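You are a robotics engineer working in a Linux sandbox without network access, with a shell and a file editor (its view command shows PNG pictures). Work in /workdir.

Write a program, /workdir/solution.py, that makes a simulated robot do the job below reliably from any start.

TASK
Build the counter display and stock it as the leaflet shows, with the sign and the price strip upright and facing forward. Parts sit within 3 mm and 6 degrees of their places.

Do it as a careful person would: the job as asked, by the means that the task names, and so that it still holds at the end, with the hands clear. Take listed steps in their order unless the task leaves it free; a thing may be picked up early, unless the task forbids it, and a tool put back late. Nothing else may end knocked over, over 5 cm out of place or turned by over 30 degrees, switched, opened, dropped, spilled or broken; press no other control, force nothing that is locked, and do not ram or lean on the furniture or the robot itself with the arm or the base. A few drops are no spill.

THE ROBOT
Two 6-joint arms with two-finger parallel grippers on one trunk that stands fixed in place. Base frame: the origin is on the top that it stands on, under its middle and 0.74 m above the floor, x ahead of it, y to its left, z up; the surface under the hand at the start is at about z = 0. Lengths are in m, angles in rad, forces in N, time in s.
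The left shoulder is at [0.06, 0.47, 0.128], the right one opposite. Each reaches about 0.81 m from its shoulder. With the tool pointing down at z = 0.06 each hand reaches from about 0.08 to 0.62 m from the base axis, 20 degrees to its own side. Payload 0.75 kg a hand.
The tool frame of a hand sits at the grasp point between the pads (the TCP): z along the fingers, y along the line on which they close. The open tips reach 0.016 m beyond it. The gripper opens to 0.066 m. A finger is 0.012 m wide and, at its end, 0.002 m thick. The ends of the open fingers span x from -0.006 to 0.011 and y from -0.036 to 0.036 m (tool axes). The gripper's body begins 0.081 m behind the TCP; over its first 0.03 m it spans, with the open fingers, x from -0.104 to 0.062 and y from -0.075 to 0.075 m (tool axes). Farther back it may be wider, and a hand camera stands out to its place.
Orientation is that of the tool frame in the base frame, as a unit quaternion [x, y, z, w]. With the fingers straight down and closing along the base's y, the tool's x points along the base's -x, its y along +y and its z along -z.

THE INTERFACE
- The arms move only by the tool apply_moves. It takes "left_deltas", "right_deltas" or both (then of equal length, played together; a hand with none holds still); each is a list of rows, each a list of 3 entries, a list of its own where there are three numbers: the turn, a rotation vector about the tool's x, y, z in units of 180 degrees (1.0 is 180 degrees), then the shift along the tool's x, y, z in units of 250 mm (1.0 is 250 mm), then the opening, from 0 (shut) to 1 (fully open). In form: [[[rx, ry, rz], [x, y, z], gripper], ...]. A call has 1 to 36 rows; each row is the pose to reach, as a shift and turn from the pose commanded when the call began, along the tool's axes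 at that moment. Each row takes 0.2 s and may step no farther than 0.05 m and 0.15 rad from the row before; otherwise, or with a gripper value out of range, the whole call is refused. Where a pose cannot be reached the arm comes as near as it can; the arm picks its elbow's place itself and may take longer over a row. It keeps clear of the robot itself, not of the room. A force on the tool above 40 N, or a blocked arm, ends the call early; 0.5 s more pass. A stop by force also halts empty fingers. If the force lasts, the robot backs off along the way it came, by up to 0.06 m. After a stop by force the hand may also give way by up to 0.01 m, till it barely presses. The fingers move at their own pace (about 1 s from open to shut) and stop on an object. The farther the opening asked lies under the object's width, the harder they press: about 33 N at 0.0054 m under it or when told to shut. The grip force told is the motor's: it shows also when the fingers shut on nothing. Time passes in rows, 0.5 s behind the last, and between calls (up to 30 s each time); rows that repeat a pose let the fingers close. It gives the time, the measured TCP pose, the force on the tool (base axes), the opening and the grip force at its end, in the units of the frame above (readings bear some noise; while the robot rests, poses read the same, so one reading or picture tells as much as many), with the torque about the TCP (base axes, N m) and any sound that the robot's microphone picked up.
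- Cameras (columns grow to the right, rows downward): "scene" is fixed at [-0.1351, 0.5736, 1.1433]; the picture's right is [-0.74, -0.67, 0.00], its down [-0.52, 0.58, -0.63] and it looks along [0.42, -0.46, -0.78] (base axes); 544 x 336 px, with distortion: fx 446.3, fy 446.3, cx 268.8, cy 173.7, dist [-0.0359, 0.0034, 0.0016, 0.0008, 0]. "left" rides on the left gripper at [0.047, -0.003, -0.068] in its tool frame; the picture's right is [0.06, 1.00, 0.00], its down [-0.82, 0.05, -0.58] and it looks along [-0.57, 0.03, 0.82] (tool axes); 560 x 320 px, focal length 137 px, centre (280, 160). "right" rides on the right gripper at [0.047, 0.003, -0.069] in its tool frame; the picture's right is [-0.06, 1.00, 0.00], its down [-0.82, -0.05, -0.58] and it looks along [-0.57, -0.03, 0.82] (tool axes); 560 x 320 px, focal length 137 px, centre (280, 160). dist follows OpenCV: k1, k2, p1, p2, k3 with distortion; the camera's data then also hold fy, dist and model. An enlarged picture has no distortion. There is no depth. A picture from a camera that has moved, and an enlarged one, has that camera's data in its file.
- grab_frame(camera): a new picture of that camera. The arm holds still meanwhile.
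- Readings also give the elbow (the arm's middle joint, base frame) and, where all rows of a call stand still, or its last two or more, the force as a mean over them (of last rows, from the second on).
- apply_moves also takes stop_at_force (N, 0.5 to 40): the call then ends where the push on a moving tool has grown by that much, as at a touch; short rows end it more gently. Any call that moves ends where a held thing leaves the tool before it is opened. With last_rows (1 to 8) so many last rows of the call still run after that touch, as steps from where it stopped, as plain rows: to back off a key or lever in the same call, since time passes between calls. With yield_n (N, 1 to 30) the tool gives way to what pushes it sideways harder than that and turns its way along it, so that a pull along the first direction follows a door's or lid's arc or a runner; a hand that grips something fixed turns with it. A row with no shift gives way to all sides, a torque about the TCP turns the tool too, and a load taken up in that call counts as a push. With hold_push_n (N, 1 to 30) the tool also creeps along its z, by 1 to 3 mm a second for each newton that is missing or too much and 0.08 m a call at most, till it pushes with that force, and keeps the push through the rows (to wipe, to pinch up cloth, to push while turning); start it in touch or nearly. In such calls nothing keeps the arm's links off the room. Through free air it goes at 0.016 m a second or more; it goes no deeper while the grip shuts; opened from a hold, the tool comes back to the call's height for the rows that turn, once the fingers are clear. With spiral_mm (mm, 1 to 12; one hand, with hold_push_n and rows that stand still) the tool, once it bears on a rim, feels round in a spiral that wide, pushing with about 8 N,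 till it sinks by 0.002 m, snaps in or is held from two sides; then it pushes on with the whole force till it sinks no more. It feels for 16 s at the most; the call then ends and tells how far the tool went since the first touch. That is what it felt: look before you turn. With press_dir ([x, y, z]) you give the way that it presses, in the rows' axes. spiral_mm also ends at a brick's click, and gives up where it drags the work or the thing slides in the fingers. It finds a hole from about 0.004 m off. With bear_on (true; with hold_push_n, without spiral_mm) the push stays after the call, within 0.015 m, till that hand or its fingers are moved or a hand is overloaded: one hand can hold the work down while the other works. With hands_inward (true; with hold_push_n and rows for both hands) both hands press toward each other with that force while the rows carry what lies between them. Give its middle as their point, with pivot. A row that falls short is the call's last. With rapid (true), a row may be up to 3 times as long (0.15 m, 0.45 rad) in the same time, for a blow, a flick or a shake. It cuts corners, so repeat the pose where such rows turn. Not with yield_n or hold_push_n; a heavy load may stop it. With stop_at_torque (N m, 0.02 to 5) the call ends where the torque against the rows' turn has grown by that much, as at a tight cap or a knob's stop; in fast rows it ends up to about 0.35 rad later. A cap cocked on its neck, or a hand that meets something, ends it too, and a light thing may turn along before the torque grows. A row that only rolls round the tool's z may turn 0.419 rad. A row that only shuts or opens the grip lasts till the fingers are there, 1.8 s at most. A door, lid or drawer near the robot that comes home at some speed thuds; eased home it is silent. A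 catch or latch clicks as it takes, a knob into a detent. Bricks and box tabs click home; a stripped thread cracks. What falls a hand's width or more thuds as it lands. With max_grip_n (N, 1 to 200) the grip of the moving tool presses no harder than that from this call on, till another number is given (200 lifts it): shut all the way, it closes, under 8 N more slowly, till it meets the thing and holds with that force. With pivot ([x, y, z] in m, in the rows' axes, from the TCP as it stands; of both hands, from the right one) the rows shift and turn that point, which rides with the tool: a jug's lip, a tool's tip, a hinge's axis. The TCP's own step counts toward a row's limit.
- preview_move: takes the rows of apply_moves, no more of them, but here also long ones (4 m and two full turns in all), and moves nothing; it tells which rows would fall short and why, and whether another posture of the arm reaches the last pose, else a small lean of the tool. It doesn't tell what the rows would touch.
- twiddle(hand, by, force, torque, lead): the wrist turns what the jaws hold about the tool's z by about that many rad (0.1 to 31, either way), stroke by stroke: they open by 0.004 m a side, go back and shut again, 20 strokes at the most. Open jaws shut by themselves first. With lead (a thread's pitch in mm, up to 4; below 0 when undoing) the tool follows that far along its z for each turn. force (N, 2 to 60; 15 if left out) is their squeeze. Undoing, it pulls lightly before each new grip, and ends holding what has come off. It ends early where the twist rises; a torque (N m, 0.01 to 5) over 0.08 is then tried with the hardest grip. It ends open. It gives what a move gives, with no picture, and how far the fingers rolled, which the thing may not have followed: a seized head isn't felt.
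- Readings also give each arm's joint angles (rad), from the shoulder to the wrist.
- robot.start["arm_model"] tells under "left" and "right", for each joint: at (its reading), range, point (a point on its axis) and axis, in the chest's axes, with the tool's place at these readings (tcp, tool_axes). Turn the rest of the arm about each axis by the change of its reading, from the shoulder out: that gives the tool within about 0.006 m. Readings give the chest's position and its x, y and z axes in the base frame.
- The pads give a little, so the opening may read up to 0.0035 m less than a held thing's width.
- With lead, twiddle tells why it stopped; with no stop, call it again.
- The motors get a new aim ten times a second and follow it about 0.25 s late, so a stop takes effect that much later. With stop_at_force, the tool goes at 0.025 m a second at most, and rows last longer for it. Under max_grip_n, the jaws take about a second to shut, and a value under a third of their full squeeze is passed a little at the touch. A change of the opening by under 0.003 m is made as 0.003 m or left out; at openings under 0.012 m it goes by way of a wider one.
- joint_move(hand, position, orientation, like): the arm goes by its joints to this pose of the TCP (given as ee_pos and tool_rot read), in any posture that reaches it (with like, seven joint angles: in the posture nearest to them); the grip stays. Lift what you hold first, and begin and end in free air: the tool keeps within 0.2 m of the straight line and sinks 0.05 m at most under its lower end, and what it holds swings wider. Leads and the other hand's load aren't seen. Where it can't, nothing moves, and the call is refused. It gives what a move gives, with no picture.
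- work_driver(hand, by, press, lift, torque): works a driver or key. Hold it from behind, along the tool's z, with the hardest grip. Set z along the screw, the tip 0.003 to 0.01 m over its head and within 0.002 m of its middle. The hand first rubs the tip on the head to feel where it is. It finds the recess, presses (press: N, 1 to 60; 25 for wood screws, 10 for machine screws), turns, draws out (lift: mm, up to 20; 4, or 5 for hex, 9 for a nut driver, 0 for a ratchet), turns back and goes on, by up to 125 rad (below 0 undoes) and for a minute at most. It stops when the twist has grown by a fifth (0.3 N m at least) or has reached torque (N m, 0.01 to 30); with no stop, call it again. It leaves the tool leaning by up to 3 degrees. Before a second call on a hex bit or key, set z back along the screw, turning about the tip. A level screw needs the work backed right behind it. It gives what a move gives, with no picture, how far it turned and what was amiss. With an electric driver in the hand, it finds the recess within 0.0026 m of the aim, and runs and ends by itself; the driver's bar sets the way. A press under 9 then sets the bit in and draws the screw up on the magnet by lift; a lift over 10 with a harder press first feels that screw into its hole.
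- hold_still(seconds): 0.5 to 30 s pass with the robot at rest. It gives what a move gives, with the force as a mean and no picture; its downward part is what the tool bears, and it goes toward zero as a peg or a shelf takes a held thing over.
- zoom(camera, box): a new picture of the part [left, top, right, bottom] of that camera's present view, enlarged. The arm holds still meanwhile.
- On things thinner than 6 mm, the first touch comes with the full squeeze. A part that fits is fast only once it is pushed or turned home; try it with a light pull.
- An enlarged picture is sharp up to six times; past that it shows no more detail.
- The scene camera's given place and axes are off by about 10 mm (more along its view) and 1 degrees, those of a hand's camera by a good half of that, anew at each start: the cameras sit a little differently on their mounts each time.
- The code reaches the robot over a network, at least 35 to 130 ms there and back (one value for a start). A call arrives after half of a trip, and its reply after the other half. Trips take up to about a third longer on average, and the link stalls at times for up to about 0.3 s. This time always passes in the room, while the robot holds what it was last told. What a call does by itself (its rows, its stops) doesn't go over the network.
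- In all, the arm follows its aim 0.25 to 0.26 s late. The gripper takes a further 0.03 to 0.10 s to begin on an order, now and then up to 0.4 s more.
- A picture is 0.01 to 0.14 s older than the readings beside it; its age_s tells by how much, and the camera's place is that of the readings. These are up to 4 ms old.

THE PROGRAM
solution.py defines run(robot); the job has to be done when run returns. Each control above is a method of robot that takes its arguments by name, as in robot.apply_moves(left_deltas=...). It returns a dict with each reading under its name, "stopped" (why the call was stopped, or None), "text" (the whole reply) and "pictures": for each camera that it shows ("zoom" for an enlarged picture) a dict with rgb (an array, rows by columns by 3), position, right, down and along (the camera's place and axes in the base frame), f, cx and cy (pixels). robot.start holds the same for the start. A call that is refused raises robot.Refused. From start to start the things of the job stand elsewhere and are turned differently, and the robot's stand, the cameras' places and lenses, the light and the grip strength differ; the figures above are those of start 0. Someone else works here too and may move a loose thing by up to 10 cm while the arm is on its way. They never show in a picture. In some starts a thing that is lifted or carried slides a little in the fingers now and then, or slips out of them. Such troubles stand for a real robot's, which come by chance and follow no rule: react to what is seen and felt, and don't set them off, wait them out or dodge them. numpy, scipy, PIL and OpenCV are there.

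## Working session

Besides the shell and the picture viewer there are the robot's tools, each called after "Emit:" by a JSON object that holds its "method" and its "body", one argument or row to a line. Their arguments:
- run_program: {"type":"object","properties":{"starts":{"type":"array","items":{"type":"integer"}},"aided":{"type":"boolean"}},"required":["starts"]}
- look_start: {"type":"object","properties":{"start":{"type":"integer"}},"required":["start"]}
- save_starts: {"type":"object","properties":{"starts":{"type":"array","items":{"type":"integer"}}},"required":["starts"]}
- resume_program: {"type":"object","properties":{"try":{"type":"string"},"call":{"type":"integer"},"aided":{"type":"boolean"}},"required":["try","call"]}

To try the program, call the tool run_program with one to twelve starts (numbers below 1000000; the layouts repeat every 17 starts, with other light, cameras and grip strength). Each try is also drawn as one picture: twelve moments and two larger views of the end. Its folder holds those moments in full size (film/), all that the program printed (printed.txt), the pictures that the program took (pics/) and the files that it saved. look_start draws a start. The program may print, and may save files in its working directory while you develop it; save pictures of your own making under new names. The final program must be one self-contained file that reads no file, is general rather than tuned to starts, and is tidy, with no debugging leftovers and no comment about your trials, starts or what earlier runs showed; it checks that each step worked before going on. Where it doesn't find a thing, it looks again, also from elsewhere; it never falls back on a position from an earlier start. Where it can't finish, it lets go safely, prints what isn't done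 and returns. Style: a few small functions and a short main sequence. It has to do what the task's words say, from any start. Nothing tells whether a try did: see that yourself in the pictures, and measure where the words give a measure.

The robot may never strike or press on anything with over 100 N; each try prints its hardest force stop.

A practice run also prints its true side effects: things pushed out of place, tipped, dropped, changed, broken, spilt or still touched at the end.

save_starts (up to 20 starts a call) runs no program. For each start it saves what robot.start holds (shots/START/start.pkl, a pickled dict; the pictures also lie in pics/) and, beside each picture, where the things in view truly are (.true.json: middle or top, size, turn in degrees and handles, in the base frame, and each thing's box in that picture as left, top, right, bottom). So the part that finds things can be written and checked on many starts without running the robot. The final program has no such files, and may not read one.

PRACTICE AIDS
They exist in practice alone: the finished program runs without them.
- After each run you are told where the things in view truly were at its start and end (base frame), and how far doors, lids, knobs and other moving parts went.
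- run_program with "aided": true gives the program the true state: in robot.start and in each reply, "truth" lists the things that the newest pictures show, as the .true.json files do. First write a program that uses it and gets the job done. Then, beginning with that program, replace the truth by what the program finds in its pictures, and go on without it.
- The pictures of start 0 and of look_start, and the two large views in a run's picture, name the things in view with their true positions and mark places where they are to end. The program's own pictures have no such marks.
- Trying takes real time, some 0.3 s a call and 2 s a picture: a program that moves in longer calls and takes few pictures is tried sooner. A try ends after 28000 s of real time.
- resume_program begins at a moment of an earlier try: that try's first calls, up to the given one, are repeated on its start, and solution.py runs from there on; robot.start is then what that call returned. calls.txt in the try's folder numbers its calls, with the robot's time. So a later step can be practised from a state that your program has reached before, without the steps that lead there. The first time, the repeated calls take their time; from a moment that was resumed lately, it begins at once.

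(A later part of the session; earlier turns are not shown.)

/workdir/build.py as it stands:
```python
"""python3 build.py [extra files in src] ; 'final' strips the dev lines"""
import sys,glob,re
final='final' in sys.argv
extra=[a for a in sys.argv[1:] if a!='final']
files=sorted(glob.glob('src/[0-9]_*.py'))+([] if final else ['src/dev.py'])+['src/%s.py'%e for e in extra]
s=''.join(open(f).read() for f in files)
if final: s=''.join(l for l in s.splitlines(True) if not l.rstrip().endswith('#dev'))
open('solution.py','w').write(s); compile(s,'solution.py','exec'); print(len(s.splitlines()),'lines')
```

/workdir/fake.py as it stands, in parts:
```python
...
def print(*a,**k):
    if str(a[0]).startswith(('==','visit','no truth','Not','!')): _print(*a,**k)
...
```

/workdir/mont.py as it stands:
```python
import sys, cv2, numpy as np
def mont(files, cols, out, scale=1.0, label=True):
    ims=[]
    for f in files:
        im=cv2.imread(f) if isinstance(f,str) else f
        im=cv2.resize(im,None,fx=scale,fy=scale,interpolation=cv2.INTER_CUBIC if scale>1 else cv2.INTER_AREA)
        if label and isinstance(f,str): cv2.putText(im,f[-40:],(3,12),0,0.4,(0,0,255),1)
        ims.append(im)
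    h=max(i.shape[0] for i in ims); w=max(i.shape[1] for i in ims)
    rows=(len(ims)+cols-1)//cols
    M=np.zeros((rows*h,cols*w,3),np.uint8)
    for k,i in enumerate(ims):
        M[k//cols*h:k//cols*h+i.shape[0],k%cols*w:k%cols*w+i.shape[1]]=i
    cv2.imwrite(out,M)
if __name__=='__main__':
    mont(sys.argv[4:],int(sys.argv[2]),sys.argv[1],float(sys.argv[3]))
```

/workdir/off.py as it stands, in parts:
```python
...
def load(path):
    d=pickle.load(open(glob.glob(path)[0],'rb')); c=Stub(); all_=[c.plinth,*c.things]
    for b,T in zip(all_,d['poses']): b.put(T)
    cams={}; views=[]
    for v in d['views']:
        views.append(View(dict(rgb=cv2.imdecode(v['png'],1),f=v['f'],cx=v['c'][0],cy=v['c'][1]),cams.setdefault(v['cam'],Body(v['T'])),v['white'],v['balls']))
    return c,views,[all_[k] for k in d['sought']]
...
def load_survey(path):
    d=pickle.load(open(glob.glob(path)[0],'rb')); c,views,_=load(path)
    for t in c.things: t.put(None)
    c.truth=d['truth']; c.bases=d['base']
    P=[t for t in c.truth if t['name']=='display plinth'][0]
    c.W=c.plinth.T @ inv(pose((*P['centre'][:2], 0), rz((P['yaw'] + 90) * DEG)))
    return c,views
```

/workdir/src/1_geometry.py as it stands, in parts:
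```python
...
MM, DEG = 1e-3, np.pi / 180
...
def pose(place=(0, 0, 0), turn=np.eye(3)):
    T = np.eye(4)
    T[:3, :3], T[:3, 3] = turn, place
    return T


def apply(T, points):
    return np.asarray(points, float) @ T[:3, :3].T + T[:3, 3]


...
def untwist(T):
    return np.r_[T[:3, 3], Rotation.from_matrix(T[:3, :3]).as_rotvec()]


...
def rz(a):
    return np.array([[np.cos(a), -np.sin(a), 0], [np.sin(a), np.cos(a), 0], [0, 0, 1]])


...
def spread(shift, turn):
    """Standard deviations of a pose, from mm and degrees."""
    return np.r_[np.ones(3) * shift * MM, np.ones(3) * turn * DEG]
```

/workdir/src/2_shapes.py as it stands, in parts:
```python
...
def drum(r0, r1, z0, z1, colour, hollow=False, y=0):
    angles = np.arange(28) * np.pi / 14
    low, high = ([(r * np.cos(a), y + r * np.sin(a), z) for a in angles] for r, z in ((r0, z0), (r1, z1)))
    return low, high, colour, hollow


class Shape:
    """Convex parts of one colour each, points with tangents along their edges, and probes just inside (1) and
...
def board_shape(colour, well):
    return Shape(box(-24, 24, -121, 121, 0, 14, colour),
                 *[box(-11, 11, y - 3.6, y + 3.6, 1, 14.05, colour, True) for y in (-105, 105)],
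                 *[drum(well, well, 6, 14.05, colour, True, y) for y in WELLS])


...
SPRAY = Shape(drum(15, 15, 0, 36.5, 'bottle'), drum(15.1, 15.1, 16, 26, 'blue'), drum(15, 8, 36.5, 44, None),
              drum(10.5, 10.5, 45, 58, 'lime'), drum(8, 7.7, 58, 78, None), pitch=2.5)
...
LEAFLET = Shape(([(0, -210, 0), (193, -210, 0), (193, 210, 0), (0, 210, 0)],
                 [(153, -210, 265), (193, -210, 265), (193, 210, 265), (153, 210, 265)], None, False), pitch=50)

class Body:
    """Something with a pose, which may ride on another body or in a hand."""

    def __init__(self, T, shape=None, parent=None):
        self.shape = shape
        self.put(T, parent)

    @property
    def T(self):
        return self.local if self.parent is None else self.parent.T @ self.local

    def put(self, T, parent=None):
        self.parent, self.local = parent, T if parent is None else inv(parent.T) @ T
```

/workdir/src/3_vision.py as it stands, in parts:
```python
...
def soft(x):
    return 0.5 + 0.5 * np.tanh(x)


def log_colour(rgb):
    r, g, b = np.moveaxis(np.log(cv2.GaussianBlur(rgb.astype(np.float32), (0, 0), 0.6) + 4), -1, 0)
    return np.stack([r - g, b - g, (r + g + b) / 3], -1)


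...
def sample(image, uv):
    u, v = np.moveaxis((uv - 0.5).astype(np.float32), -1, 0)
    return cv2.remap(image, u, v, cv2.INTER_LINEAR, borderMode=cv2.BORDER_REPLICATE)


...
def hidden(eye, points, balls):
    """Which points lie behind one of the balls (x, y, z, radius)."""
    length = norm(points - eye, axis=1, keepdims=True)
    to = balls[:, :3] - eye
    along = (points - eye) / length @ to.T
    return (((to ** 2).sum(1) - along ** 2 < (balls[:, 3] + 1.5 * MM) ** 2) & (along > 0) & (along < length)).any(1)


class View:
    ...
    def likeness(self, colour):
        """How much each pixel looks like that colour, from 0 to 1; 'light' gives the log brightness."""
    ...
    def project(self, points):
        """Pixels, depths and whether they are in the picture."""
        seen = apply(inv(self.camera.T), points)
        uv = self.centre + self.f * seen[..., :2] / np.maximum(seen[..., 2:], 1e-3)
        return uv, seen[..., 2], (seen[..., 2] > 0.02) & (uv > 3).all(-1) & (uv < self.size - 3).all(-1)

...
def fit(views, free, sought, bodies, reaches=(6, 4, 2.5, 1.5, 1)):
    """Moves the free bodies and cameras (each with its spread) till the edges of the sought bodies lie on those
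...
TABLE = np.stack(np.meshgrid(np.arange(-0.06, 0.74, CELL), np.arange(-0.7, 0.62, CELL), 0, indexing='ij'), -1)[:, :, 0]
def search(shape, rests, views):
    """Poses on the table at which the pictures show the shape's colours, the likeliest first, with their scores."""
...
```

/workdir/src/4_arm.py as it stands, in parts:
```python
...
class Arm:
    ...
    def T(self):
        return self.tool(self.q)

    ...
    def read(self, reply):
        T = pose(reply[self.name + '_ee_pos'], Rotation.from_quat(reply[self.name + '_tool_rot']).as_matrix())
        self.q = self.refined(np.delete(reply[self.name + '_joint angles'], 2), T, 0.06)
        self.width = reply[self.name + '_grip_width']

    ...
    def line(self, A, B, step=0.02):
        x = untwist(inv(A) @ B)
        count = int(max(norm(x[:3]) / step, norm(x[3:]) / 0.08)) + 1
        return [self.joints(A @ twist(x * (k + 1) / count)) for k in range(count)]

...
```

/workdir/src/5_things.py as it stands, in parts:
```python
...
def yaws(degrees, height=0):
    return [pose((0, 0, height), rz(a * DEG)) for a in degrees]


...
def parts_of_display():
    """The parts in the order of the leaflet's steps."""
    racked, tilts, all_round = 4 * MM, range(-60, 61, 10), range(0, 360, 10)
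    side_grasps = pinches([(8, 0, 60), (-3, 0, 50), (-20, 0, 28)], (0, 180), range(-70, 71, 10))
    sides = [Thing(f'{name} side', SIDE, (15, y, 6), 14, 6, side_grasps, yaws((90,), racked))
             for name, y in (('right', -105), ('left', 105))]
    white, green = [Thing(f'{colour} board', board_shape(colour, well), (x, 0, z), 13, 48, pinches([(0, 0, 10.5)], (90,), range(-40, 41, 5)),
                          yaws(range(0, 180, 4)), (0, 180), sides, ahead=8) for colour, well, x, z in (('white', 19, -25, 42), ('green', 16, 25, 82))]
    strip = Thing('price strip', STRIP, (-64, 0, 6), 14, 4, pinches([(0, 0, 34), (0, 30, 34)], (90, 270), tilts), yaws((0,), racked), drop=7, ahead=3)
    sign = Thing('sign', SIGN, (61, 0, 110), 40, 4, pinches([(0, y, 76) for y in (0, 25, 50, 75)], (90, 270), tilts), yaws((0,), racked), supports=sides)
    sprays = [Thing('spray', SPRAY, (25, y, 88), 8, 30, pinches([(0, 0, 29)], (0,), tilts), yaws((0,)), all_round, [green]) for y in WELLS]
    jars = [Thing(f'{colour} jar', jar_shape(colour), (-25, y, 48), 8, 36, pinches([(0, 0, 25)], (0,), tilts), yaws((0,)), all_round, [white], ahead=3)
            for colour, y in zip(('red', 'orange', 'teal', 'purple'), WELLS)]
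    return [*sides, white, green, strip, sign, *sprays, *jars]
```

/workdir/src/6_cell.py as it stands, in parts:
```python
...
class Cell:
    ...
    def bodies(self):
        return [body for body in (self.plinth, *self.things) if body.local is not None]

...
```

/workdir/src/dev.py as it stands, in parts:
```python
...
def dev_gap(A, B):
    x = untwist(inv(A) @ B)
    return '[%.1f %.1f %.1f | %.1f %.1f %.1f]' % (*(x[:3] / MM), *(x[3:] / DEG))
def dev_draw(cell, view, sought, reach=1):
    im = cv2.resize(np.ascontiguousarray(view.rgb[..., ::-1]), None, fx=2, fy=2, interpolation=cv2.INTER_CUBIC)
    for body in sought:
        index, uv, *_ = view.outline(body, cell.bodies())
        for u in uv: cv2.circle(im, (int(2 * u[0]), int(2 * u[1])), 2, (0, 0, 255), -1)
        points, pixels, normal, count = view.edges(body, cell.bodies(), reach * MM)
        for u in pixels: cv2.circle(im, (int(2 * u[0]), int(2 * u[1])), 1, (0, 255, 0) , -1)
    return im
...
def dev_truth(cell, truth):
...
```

View /workdir/tmp/a.png

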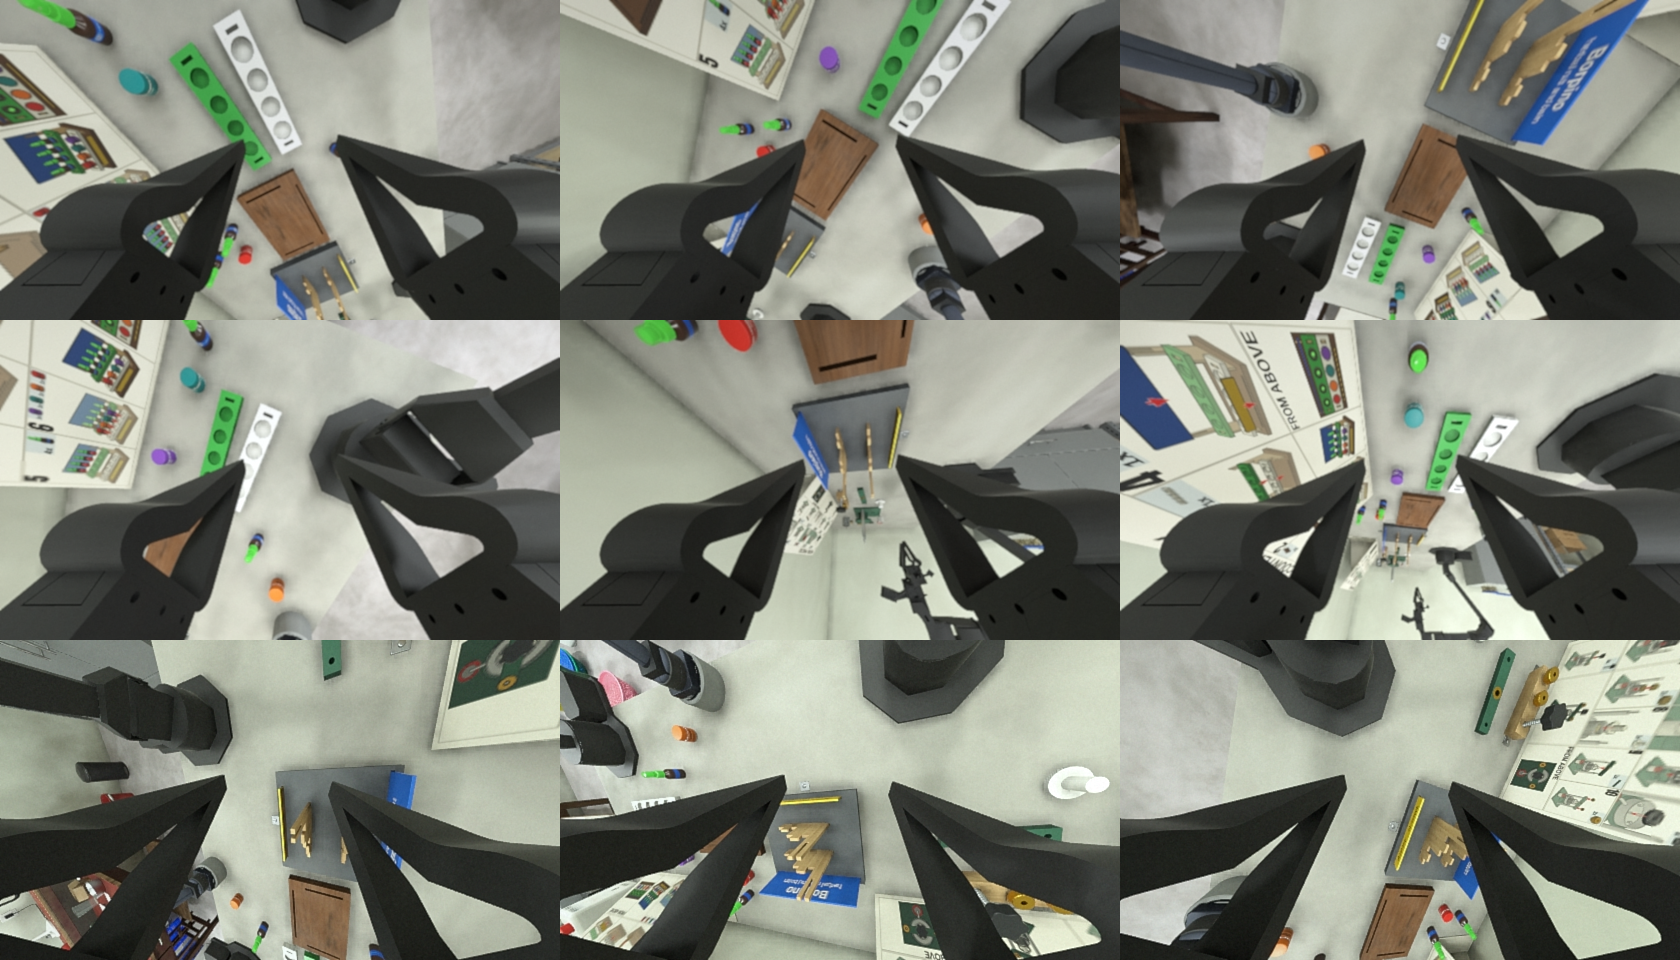

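```bash
cd /workdir; python3 - <<'E'
exec(open('off.py').read())
out=[]
for n in (0,2,5,7,8,9):
    c,views=load_survey('runs/015_start%d/survey.pkl'%n)
    L=[t for t in c.truth if t['name']=='display leaflet'][0]
    F=c.W@pose((*L['centre'][:2],0),rz((L['yaw']+90)*DEG))@pose((-0.0965,0,0))
    ys=np.arange(0.23,-0.23,-0.001); zs=np.arange(0.28,-0.02,-0.001)
    X=apply(F,np.stack(np.broadcast_arrays(zs[:,None]*0.577,ys[None,:],zs[:,None]),-1))
    tot=0;w=1e-6
    for v in views:
        uv,d,sh=v.project(X); sh=sh&~hidden(v.camera.T[:3,3],X.reshape(-1,3),v.balls).reshape(sh.shape)
        k=(sh/norm(X-v.camera.T[:3,3],axis=-1)**6)[...,None]*(apply(inv(F),v.camera.T[:3,3])@[-0.866,0,0.5]>0.08)
        tot=tot+k*sample(v.rgb.astype(np.float32),uv); w=w+k
    im=(tot/w).astype(np.uint8)[...,::-1].copy()
    for y in range(-200,201,50): cv2.putText(im,str(y),(230-y-10,295),0,0.35,(0,0,255),1); cv2.line(im,(230-y,280),(230-y,286),(0,0,255))
    for z in range(0,280,50): cv2.putText(im,str(z),(0,280-z),0,0.35,(0,0,255),1)
    out.append(im)
cv2.imwrite('tmp/a.png',cv2.resize(np.vstack([np.hstack(out[:3]),np.hstack(out[3:])]),None,fx=1.4,fy=1.4))
E
```

```text
(no output)
```

View /workdir/tmp/a.png

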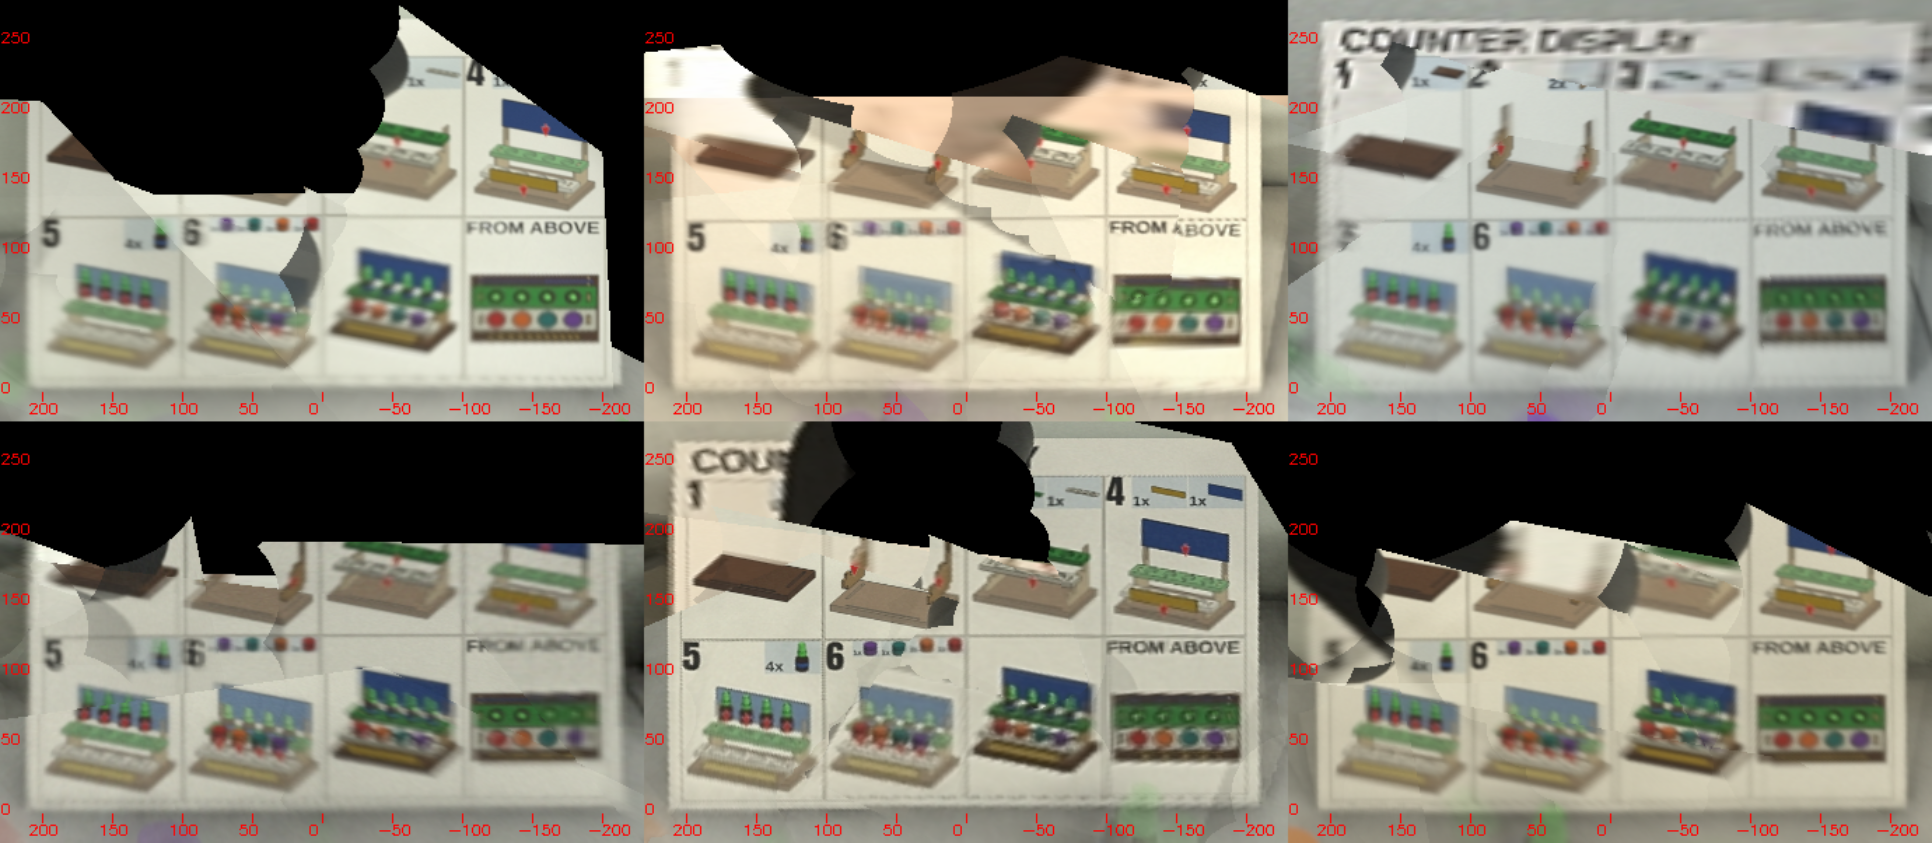

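```bash
cd /workdir; python3 - <<'E'
p='src/2_shapes.py'; s=open(p).read()
s=s.replace("""

class Body:""","""LEAFLET.probes = [(np.array([0.577 * (z + dz), y + half * k, z + dz]) * MM, colour, sign)
                  for colour, y, z, half in (('green', -152, 65, 38), ('blue', -60, 85, 22), ('blue', -157, 192, 24), ('brown', 150, 165, 32))
                  for k, dz, sign in [(k, dz, 1 - 2 * bool(dz)) for k in (-1, -0.5, 0, 0.5, 1) for dz in (0, 0, -22, 22)] + [(-1.6, 0, -1), (1.6, 0, -1)]]


class Body:""")
s=s.replace("drum(well, well, 6, 14.05","drum(well, well, 5, 14.05")
open(p,'w').write(s)
p='src/5_things.py'; s=open(p).read()
s=s.replace("(25, y, 88), 8,","(25, y, 87), 9,").replace("(-25, y, 48), 8,","(-25, y, 47), 9,")
open(p,'w').write(s)
E
python3 build.py exp2; cat > tmp/s1.py <<'E'
exec(open('off.py').read())
def dif(T,X,thing):
    d=untwist(inv(X)@T); a=d[5]/DEG
    a=0 if getattr(thing,'round',0) else (a+90)%180-90 if 'board' in thing.name else a
    return '%.0f,%.0f,%.0f'%(*((T-X)[:2,3]/MM),a)
for n in (0,2,3,5,7,8,9,11):
    c,views=load_survey('runs/015_start%d/survey.pkl'%n); t0=time.time()
    tr=dev_truth(c,c.truth)
    L=[t for t in c.truth if t['name']=='display leaflet'][0]
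    leaf=Body(None,LEAFLET); leaf.name='leaflet'; leaf.rests=yaws(range(-10,11,2))
    tr[leaf]=c.W@pose((*L['centre'][:2],0),rz((L['yaw']+90)*DEG))@pose((-0.0965,0,0))
    print('START',n); cache={}
    for thing in tr:
        rests=thing.rests if thing.name[-4:] not in ('side','trip','sign') else [r@x for r in thing.rests for x in yaws((-6,-3,0,3,6))]
        first=thing.shape not in cache
        if first: cache[thing.shape]=search(thing.shape,rests,views)
        f=cache[thing.shape]
        k=np.argmin([norm((T-tr[thing])[:2,3]) for T,_ in f])
        print('  %s #%d %s'%(thing.name,k,dif(f[k][0],tr[thing],thing)),np.array([s for _,s in f[:6 if thing.shape is SPRAY else 3]]) if first else '',end=';')
    print('%.0fs'%(time.time()-t0))
E
python3 - < tmp/s1.py
```

```text
963 lines
no truth red balm jar
START 0
  right side #1 0,-1,-0 [0.32 0.29 0.16];  left side #0 2,-2,3 ;  white board #7 -2,-2,-1 [0.25 0.24 0.21];  green board #0 1,-2,3 [0.5  0.41 0.41];  price strip #0 -0,-1,-0 [0.26 0.25 0.23];  sign #0 0,2,-0 [0.31 0.19 0.16];  spray #2 -4,-1,0 [0.35 0.28 0.26 0.25 0.18 0.13];  spray #1 1,0,0 ;  spray #3 0,-1,0 ;  spray #0 -2,0,0 ;  orange jar #0 -2,5,0 [0.27 0.07 0.06];  teal jar #0 -1,5,0 [0.47 0.2  0.05];  purple jar #0 -3,-1,0 [0.49 0.14 0.12];  leaflet #0 7,-2,0 [0.43 0.37 0.28];9s
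START 2
  right side #1 -2,0,-3 [0.36 0.3  0.18];  left side #0 -0,1,0 ;  white board #5 441,-207,5 [0.26 0.25 0.24];  green board #0 -0,2,0 [0.35 0.29 0.28];  price strip #0 2,-1,0 [0.24 0.2  0.19];  sign #0 2,1,0 [0.21 0.13 0.13];  spray #2 -0,0,0 [0.28 0.27 0.27 0.23 0.11 0.09];  spray #3 0,-2,0 ;  spray #1 1,-0,0 ;  spray #0 1,1,0 ;  red jar #0 -1,-1,0 [0.49 0.18 0.13];  orange jar #0 2,-3,0 [0.24 0.05 0.05];  teal jar #0 -4,-3,0 [0.5  0.13 0.05];  purple jar #0 0,-1,0 [0.6  0.16 0.12];  leaflet #0 3,-3,-2 [0.38 0.26 0.2 ];10s
START 3
  right side #1 -2,0,-3 [0.38 0.34 0.2 ];  left side #0 -0,-3,-3 ;  white board #3 647,-290,-14 [0.26 0.25 0.24];  green board #0 3,0,-1 [0.49 0.39 0.34];  price strip #0 2,-1,0 [0.39 0.3  0.29];  sign #0 2,-3,0 [0.24 0.18 0.17];  spray #1 -0,-1,0 [0.32 0.3  0.28 0.25 0.11 0.07];  spray #2 1,-1,0 ;  spray #3 3,-1,0 ;  spray #0 1,0,0 ;  red jar #0 1,1,0 [0.55 0.11 0.1 ];  orange jar #0 0,-1,0 [0.52 0.1  0.09];  teal jar #0 3,-3,0 [0.46 0.09 0.09];  purple jar #0 1,-6,0 [0.6  0.14 0.09];  leaflet #0 6,2,-1 [0.45 0.25 0.21];10s
START 5
  right side #1 0,-1,3 [0.25 0.24 0.19];  left side #0 2,-2,3 ;  white board #7 157,70,-6 [0.18 0.17 0.17];  green board #0 2,-4,2 [0.55 0.44 0.41];  price strip #0 -0,-1,-3 [0.22 0.18 0.18];  sign #0 -4,2,-3 [0.2  0.16 0.16];  spray #3 1,0,0 [0.3  0.3  0.28 0.28 0.09 0.09];  spray #2 0,2,0 ;  spray #1 1,-2,0 ;  spray #0 0,0,0 ;  red jar #0 -1,-1,0 [0.55 0.08 0.08];  orange jar #0 3,-1,0 [0.4  0.07 0.05];  teal jar #0 -1,-2,0 [0.56 0.1  0.09];  purple jar #0 -0,-4,0 [0.63 0.18 0.08];  leaflet #0 3,-3,-1 [0.38 0.25 0.24];10s
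START 7
  right side #0 0,-1,-0 [0.33 0.28 0.12];  left side #1 2,-2,3 ;  white board #6 2,3,0 [0.22 0.21 0.21];  green board #0 2,-1,-3 [0.35 0.24 0.24];  price strip #0 -0,-1,-0 [0.4  0.34 0.3 ];  sign #0 0,-2,-0 [0.34 0.19 0.17];  spray #2 0,-2,0 [0.28 0.26 0.26 0.24 0.11 0.1 ];  spray #1 1,-0,0 ;  spray #0 -2,5,0 ;  spray #3 -0,1,0 ;  red jar #0 1,-2,0 [0.54 0.12 0.07];  orange jar #0 0,0,0 [0.42 0.1  0.05];  teal jar #0 3,0,0 [0.43 0.1  0.07];  purple jar #0 3,-2,0 [0.61 0.17 0.11];  leaflet #0 6,-1,-2 [0.42 0.27 0.21];10s
START 8
  right side #1 4,-1,3 [0.38 0.31 0.21];  left side #0 2,-2,3 ;  white board #4 -130,-28,-49 [0.26 0.24 0.24];  green board #0 4,0,1 [0.45 0.44 0.44];  price strip #0 4,3,-0 [0.31 0.27 0.24];  sign #0 0,-2,-0 [0.26 0.19 0.17];  spray #1 2,-5,0 [0.34 0.32 0.3  0.3  0.13 0.13];  spray #0 -2,-0,0 ;  spray #2 1,-2,0 ;  spray #3 2,3,0 ;  red jar #0 -1,-4,0 [0.5  0.17 0.14];  orange jar #0 2,3,0 [0.49 0.08 0.06];  teal jar #0 1,0,0 [0.52 0.16 0.09];  purple jar #0 0,-2,0 [0.56 0.15 0.13];  leaflet #0 9,-1,-2 [0.54 0.34 0.34];10s
START 9
  right side #0 0,-1,-3 [0.36 0.31 0.23];  left side #1 -2,-2,-3 ;  white board #7 513,69,74 [0.32 0.28 0.25];  green board #0 0,-4,1 [0.42 0.37 0.34];  price strip #0 -0,-9,-0 [0.33 0.27 0.27];  sign #0 4,2,-3 [0.25 0.22 0.2 ];  spray #2 0,1,0 [0.29 0.29 0.28 0.27 0.12 0.11];  spray #0 1,-1,0 ;  spray #3 -2,1,0 ;  spray #1 0,4,0 ;  red jar #0 0,-0,0 [0.6  0.13 0.11];  orange jar #0 3,-2,0 [0.41 0.09 0.06];  teal jar #0 -1,-4,0 [0.55 0.15 0.1 ];  purple jar #0 -0,-0,0 [0.71 0.13 0.1 ];  leaflet #0 9,1,-3 [0.39 0.25 0.25];10s
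START 11
  right side #0 2,0,3 [0.32 0.28 0.22];  left side #1 -0,1,3 ;  white board #1 252,-354,-54 [0.22 0.22 0.21];  green board #0 3,0,-1 [0.51 0.37 0.35];  price strip #0 2,3,0 [0.35 0.27 0.26];  sign #0 2,5,0 [0.19 0.19 0.16];  spray #3 0,4,0 [0.3  0.28 0.28 0.27 0.11 0.1 ];  spray #2 1,-1,0 ;  spray #0 1,-2,0 ;  spray #1 1,3,0 ;  red jar #0 0,2,0 [0.52 0.11 0.1 ];  orange jar #0 2,5,0 [0.32 0.1  0.05];  teal jar #0 4,0,0 [0.56 0.1  0.09];  purple jar #0 2,1,0 [0.55 0.11 0.09];  leaflet #0 3,-2,-1 [0.36 0.23 0.23];10s
```

```bash
cd /workdir; cat > tmp/s2.py <<'E'
exec(open('off.py').read())
out=[]
for n in (0,2,3,5,7,8,9,11):
    c,views=load_survey('runs/015_start%d/survey.pkl'%n)
    X=TABLE+[0,0,0.014]; row=[]
    for name in ('white','light'):
        tot=0;w=0.3
        for v in views:
            uv,d,sh=v.project(X); sh=sh&~hidden(v.camera.T[:3,3],X.reshape(-1,3),v.balls).reshape(sh.shape)
            k=sh*(0.3/np.maximum(d,0.2))
            m=v.likeness(name)
            if name=='light':
                bg=cv2.medianBlur(np.clip(m*100+128,0,255).astype(np.uint8),41).astype(np.float32)/100-1.28
                a,b,_=np.moveaxis(log_colour(v.rgb)-v.white,-1,0)
                m=(soft((m-bg-0.08)/0.05)*soft((0.13-np.hypot(a,b))/0.04)).astype(np.float32)
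            tot=tot+k*sample(m,uv); w=w+k
        row.append((tot/w*255).astype(np.uint8)[::-1,::-1])
    out.append(np.hstack(row))
cv2.imwrite('tmp/a.png',cv2.resize(np.vstack([np.hstack(out[k:k+2]) for k in (0,2,4,6)]),None,fx=1.4,fy=1.4))
E
python3 - < tmp/s2.py
```

```text
(no output)
```

View /workdir/tmp/a.png

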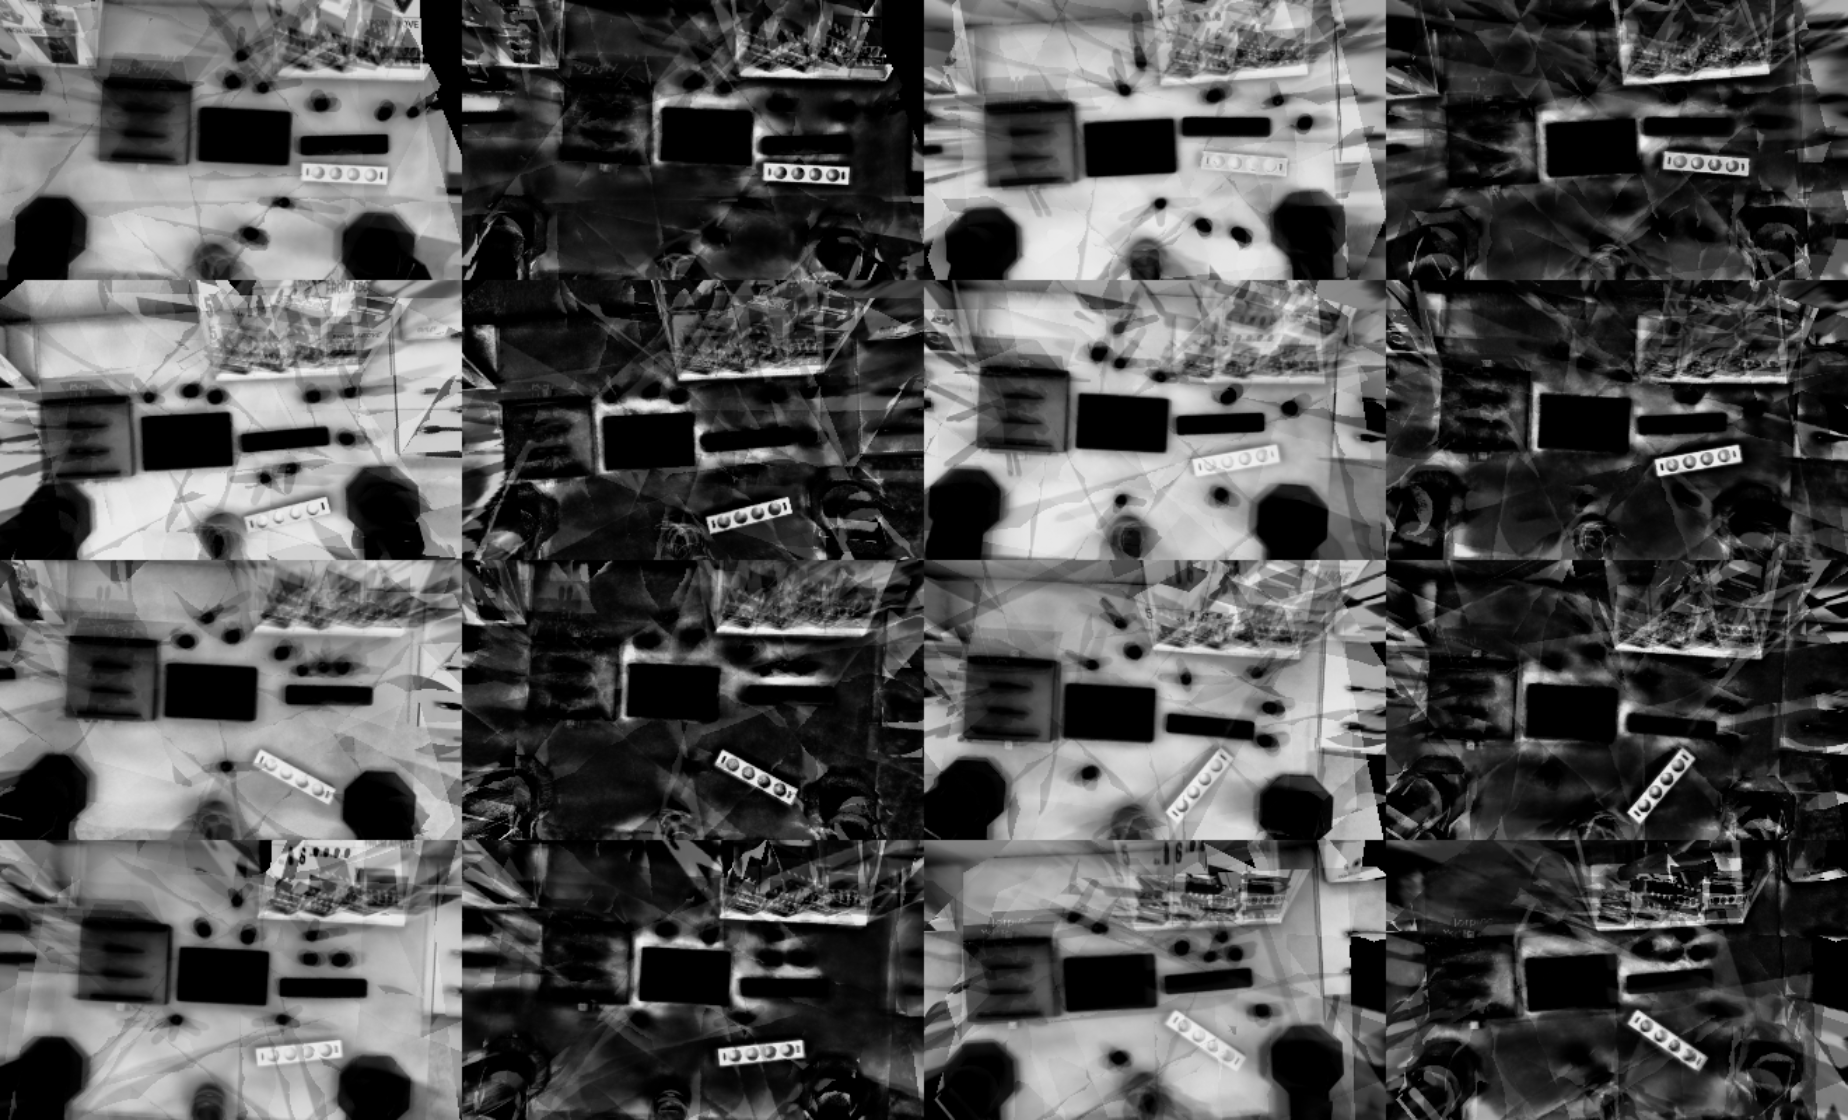

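```bash
cd /workdir; python3 - <<'E'
import json,glob,collections,numpy as np
D=collections.defaultdict(list)
for n in range(17):
    tr={}
    for c in ('scene','left','right'):
        for t in json.load(open(f'shots/{n}/pics/000_{c}.true.json'))['things']: tr[t['name'],tuple(t['centre'])]=t
    P=[t for t in tr.values() if t['name']=='display plinth'][0]['centre']
    for t in tr.values():
        if not any(k in t['name'] for k in ('jar','spray','board','side','plinth')): D[t['name']].append([t['centre'][0]-P[0],t['centre'][1]-P[1],t['foot_top_z'][1],t['yaw']])
for k,v in D.items(): v=np.array(v); print(k,len(v),v.min(0).round(3),v.max(0).round(3))
E
```

```text
blue header sign 17 [ 1.25e-01  2.85e-01  8.90e-02 -9.00e+01] [ 1.25e-01  2.85e-01  8.90e-02 -9.00e+01]
yellow price strip 17 [-7.50e-02  2.85e-01  4.00e-02 -9.00e+01] [-7.50e-02  2.85e-01  4.00e-02 -9.00e+01]
display leaflet 16 [  0.233  -0.359   0.265 -92.   ] [  0.281  -0.27    0.265 -88.   ]
spindle 1 [ 0.12   0.62   0.092 90.   ] [ 0.12   0.62   0.092 90.   ]
```

```bash
cd /workdir; grep -l dist runs/015*/pics/*_left.json runs/015*/pics/*_right.json shots/*/pics/*_left.json | wc -l; cat > tmp/s3.py <<'E'
exec(open('off.py').read())
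V=dict(old=SPRAY,
 a=Shape(drum(15, 15, 0, 36.5, ''), drum(15.1, 15.1, 16, 26, 'blue'), drum(15, 8, 36.5, 44, ''),drum(10.5, 10.5, 45, 58, 'lime'), drum(8, 7.7, 58, 78, None), pitch=2.5),
 b=Shape(drum(15, 15, 0, 36.5, ''), drum(15.1, 15.1, 16, 26, 'blue'), drum(15, 8, 36.5, 44, ''),drum(10.5, 10.5, 45, 58, 'lime'), drum(8, 7.7, 58, 78, 'lime'), pitch=2.5),
 c=Shape(drum(15, 15, 0, 36.5, 'bottle'), drum(15.1, 15.1, 16, 26, 'blue'), drum(15, 8, 36.5, 44, 'bottle'),drum(10.5, 10.5, 45, 58, 'lime'), drum(8, 7.7, 58, 78, 'lime'), pitch=2.5))
out=[]
for k in (31,32,35,36,39,40,43,44):
    row=[]
    for name,S in V.items():
        c,views,sought=load('runs/014*/fit%02d.pkl'%k); t=sought[0]; t.shape=S; T=t.T
        sh,_=fit(views,{t:spread(2,2)},[t],c.bodies(),(4,2.5,1.5,1))
        print(name,'%.2f'%sh[t],dev_gap(T,t.T),end=' ')
        if name=='b': out.append(dev_draw(c,views[0],[t])[:,300:820])
    print()
cv2.imwrite('tmp/a.png',np.vstack([np.hstack(out[:4]),np.hstack(out[4:])]))
E
python3 - < tmp/s3.py
```

```text
0
old 0.57 [0.0 0.1 0.1 | 0.1 -0.1 0.2] a 0.82 [0.1 0.1 0.0 | 0.1 -0.4 0.4] b 0.69 [0.2 0.0 0.2 | -0.1 -1.0 1.1] c 0.54 [0.3 -0.1 0.2 | -0.2 -1.0 1.0] 
old 0.55 [-0.1 0.0 0.2 | 0.0 -0.2 -0.2] a 0.59 [-0.3 0.4 -0.2 | 0.4 -0.2 -0.4] b 0.55 [-0.9 0.2 1.9 | 0.0 -2.5 -0.6] c 0.53 [-0.8 0.2 1.9 | 0.0 -2.4 -0.6] 
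old 0.56 [-0.2 0.1 0.2 | 0.0 -0.1 0.0] a 0.65 [-1.6 -0.2 -0.0 | -0.4 1.8 0.1] b 0.70 [-1.7 0.1 0.3 | 0.1 1.2 0.1] c 0.55 [-0.3 0.2 0.3 | 0.2 -0.2 -0.1] 
old 0.53 [-0.2 0.2 0.1 | 0.2 -0.0 0.1] a 0.56 [-0.4 0.6 0.0 | 0.7 0.4 0.3] b 0.62 [-0.5 0.6 0.4 | 0.5 -0.2 0.2] c 0.58 [-0.5 0.5 0.4 | 0.4 -0.3 0.2] 
old 0.55 [0.1 -0.0 -0.2 | 0.1 0.2 -0.5] a 0.80 [-2.6 0.3 0.4 | 0.1 1.1 0.2] b 0.56 [-2.8 0.3 1.5 | -0.0 -0.3 -0.2] c 0.47 [-0.7 0.1 1.5 | -0.1 -2.2 -0.2] 
old 0.44 [0.1 0.1 -0.1 | 0.1 0.0 -0.4] a 0.54 [0.4 0.2 -1.6 | 0.2 1.0 -0.3] b 0.48 [-0.4 0.1 0.7 | -0.1 -0.8 -0.3] c 0.47 [-0.4 -0.2 0.7 | -0.3 -0.8 -0.2] 
old 0.58 [-0.0 0.0 0.1 | -0.0 -0.1 0.5] a 0.74 [-2.7 0.6 0.1 | 0.5 1.0 -0.4] b 0.60 [-2.8 0.5 0.6 | 0.3 0.2 -0.3] c 0.55 [-1.2 0.3 2.0 | -0.0 -3.3 -0.5] 
old 0.53 [0.0 0.0 0.2 | -0.1 -0.5 -0.2] a 0.46 [0.3 0.1 -0.2 | 0.3 1.3 0.0] b 0.55 [-1.2 0.8 1.8 | 0.6 -0.7 -0.3] c 0.53 [-1.1 0.3 1.7 | 0.2 -0.8 -0.5] 
```

View /workdir/tmp/a.png

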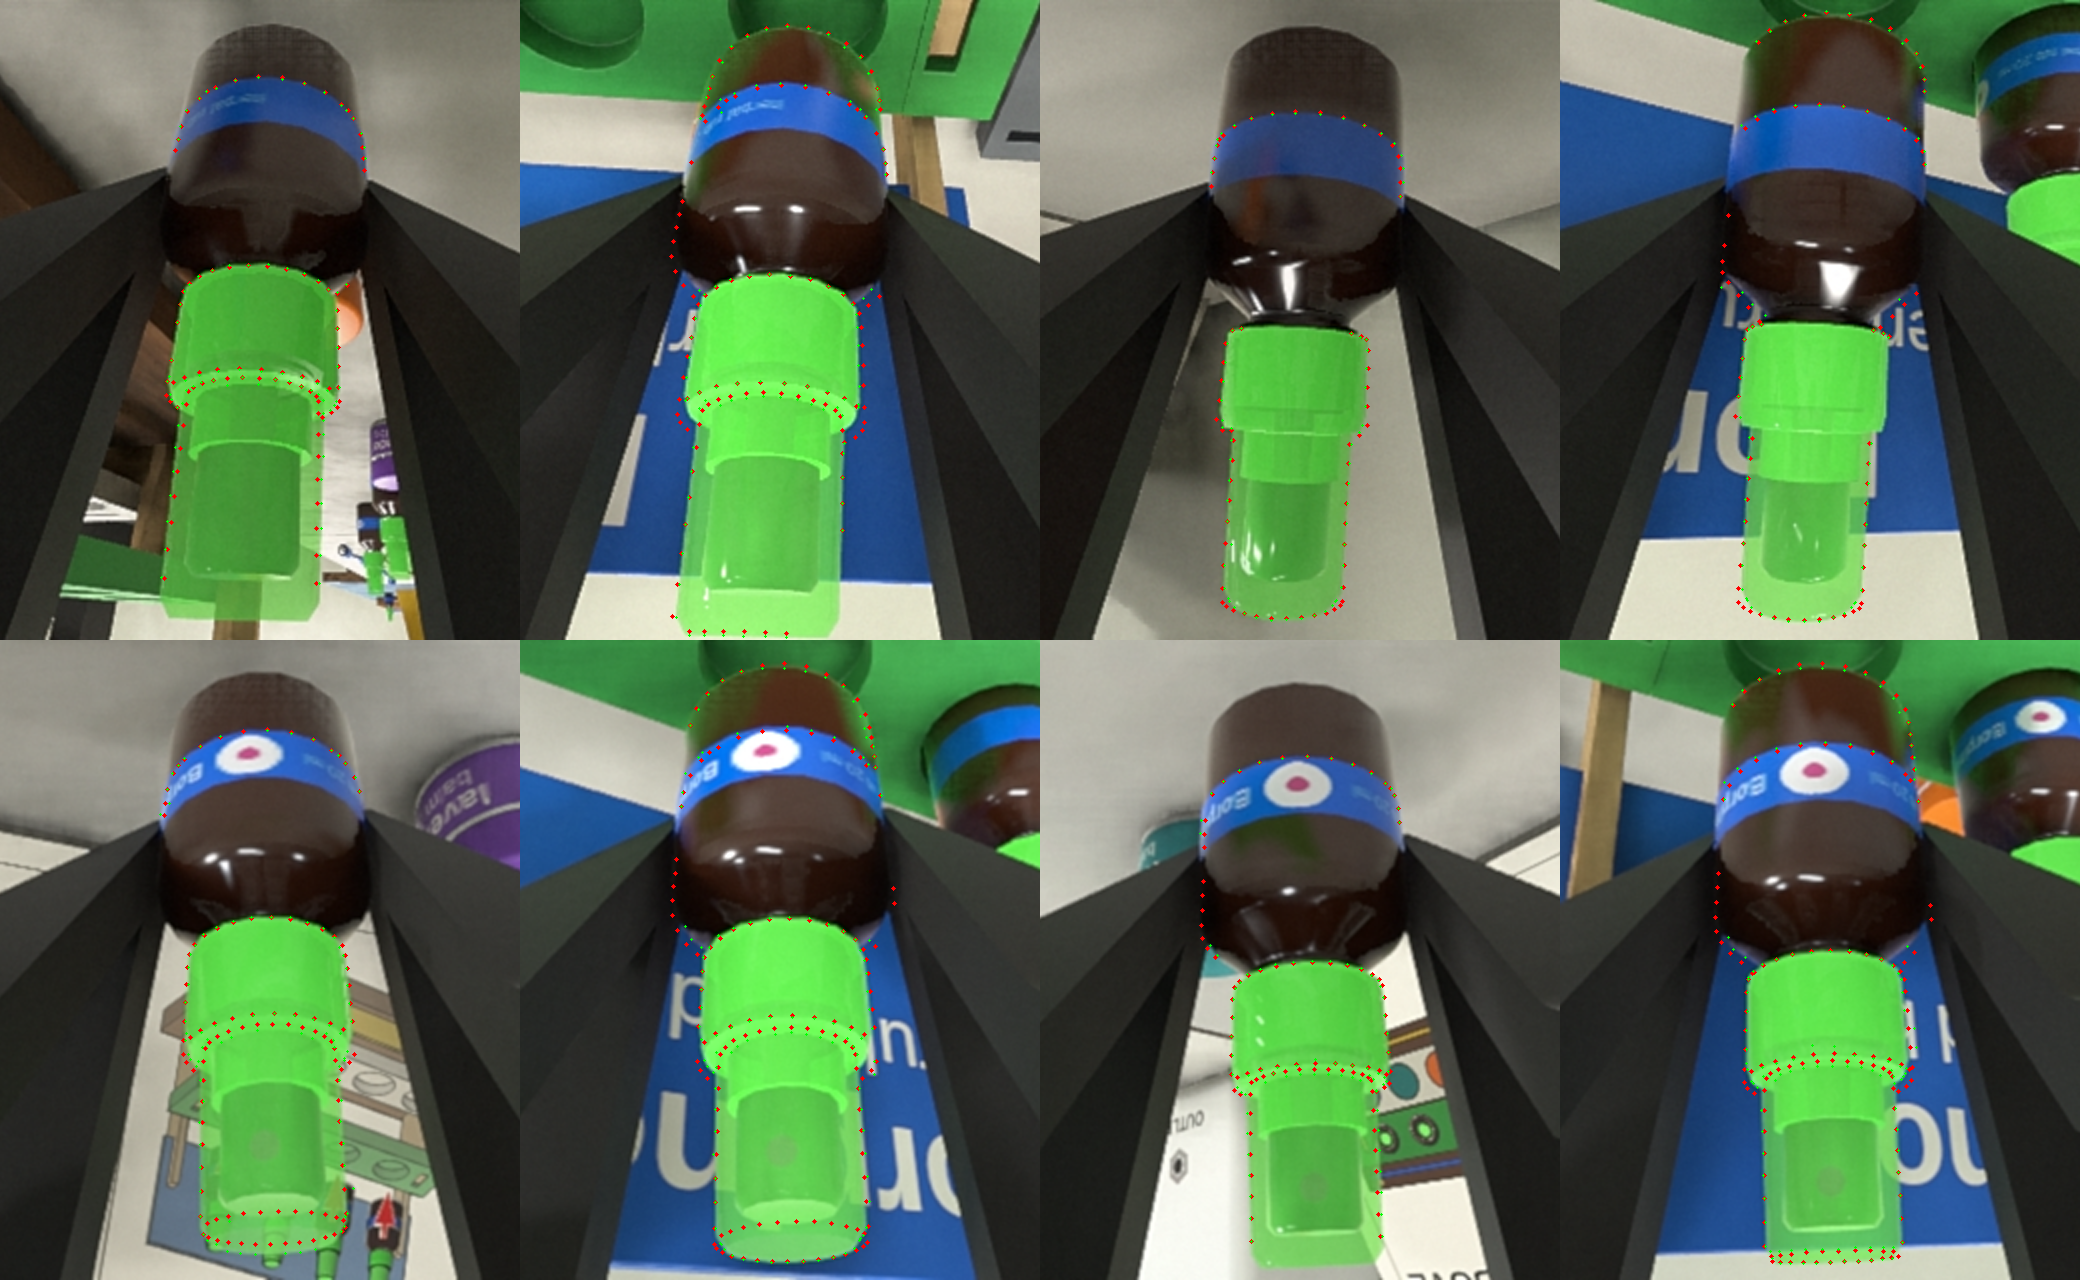

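```bash
cd /workdir; cat > tmp/s4.py <<'E'
exec(open('off.py').read())
def make(p):
    r,z0,l0,l1,sh,cr,c0,c1,kr,k1=p
    return Shape(drum(r,r,z0,l0,'bottle'),drum(r,r,l0,l1,'blue'),drum(r,r,l1,sh,'bottle'),drum(r,8,sh,44,None),drum(cr,cr,c0,c1,'lime'),drum(kr,kr,c1,k1,'lime'),pitch=2.5)
sets=[load('runs/014*/fit%02d.pkl'%k) for k in range(31,47)]
T0=[s[2][0].T for s in sets]
def ev(p,show=False):
    S=make(p); tot=[]
    for (c,views,sought),T in zip(sets,T0):
        t=sought[0]; t.shape=S; t.put(T); views=views[1::2] or views
        sh,_=fit(views,{t:spread(2,2)},[t],c.bodies(),(2.5,1.2,0.7)); tot.append(sh[t])
    if show: print(np.array(tot))
    return np.mean(tot)
p=np.array([15,0,16,26,36.5,10.5,45,58,8,78.]); best=ev(p,True); print(best)
for step in (1,0.5,0.25):
    for i in (1,2,3,5,6,7,8,9,0):
        for d in (step,-step):
            while 1:
                q=p.copy(); q[i]+=d*(0.4 if i in(0,5,8) else 1); v=ev(q)
                if v>best+0.002: p,best=q,v
                else: break
    print(p,best)
ev(p,True)
E
time python3 - < tmp/s4.py
```

```text
[0.46 0.51 0.53 0.45 0.46 0.56 0.53 0.48 0.33 0.52 0.3  0.31 0.39 0.5  0.46 0.36]
0.44610298304336066
[15.   2.  17.  26.  36.5 10.1 45.  58.   8.  79. ] 0.5752021333718087
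[15.   4.  17.  26.  36.5 10.1 45.  58.   8.2 79.5] 0.6538434045036956
[15.    4.25 17.   26.   36.5  10.1  45.   58.    8.2  79.5 ] 0.6589838526343752
[0.75 0.76 0.63 0.58 0.65 0.68 0.71 0.71 0.67 0.73 0.54 0.37 0.73 0.73 0.68 0.62]
real	1m20.905s
user	2m40.168s
sys	0m0.164s
```

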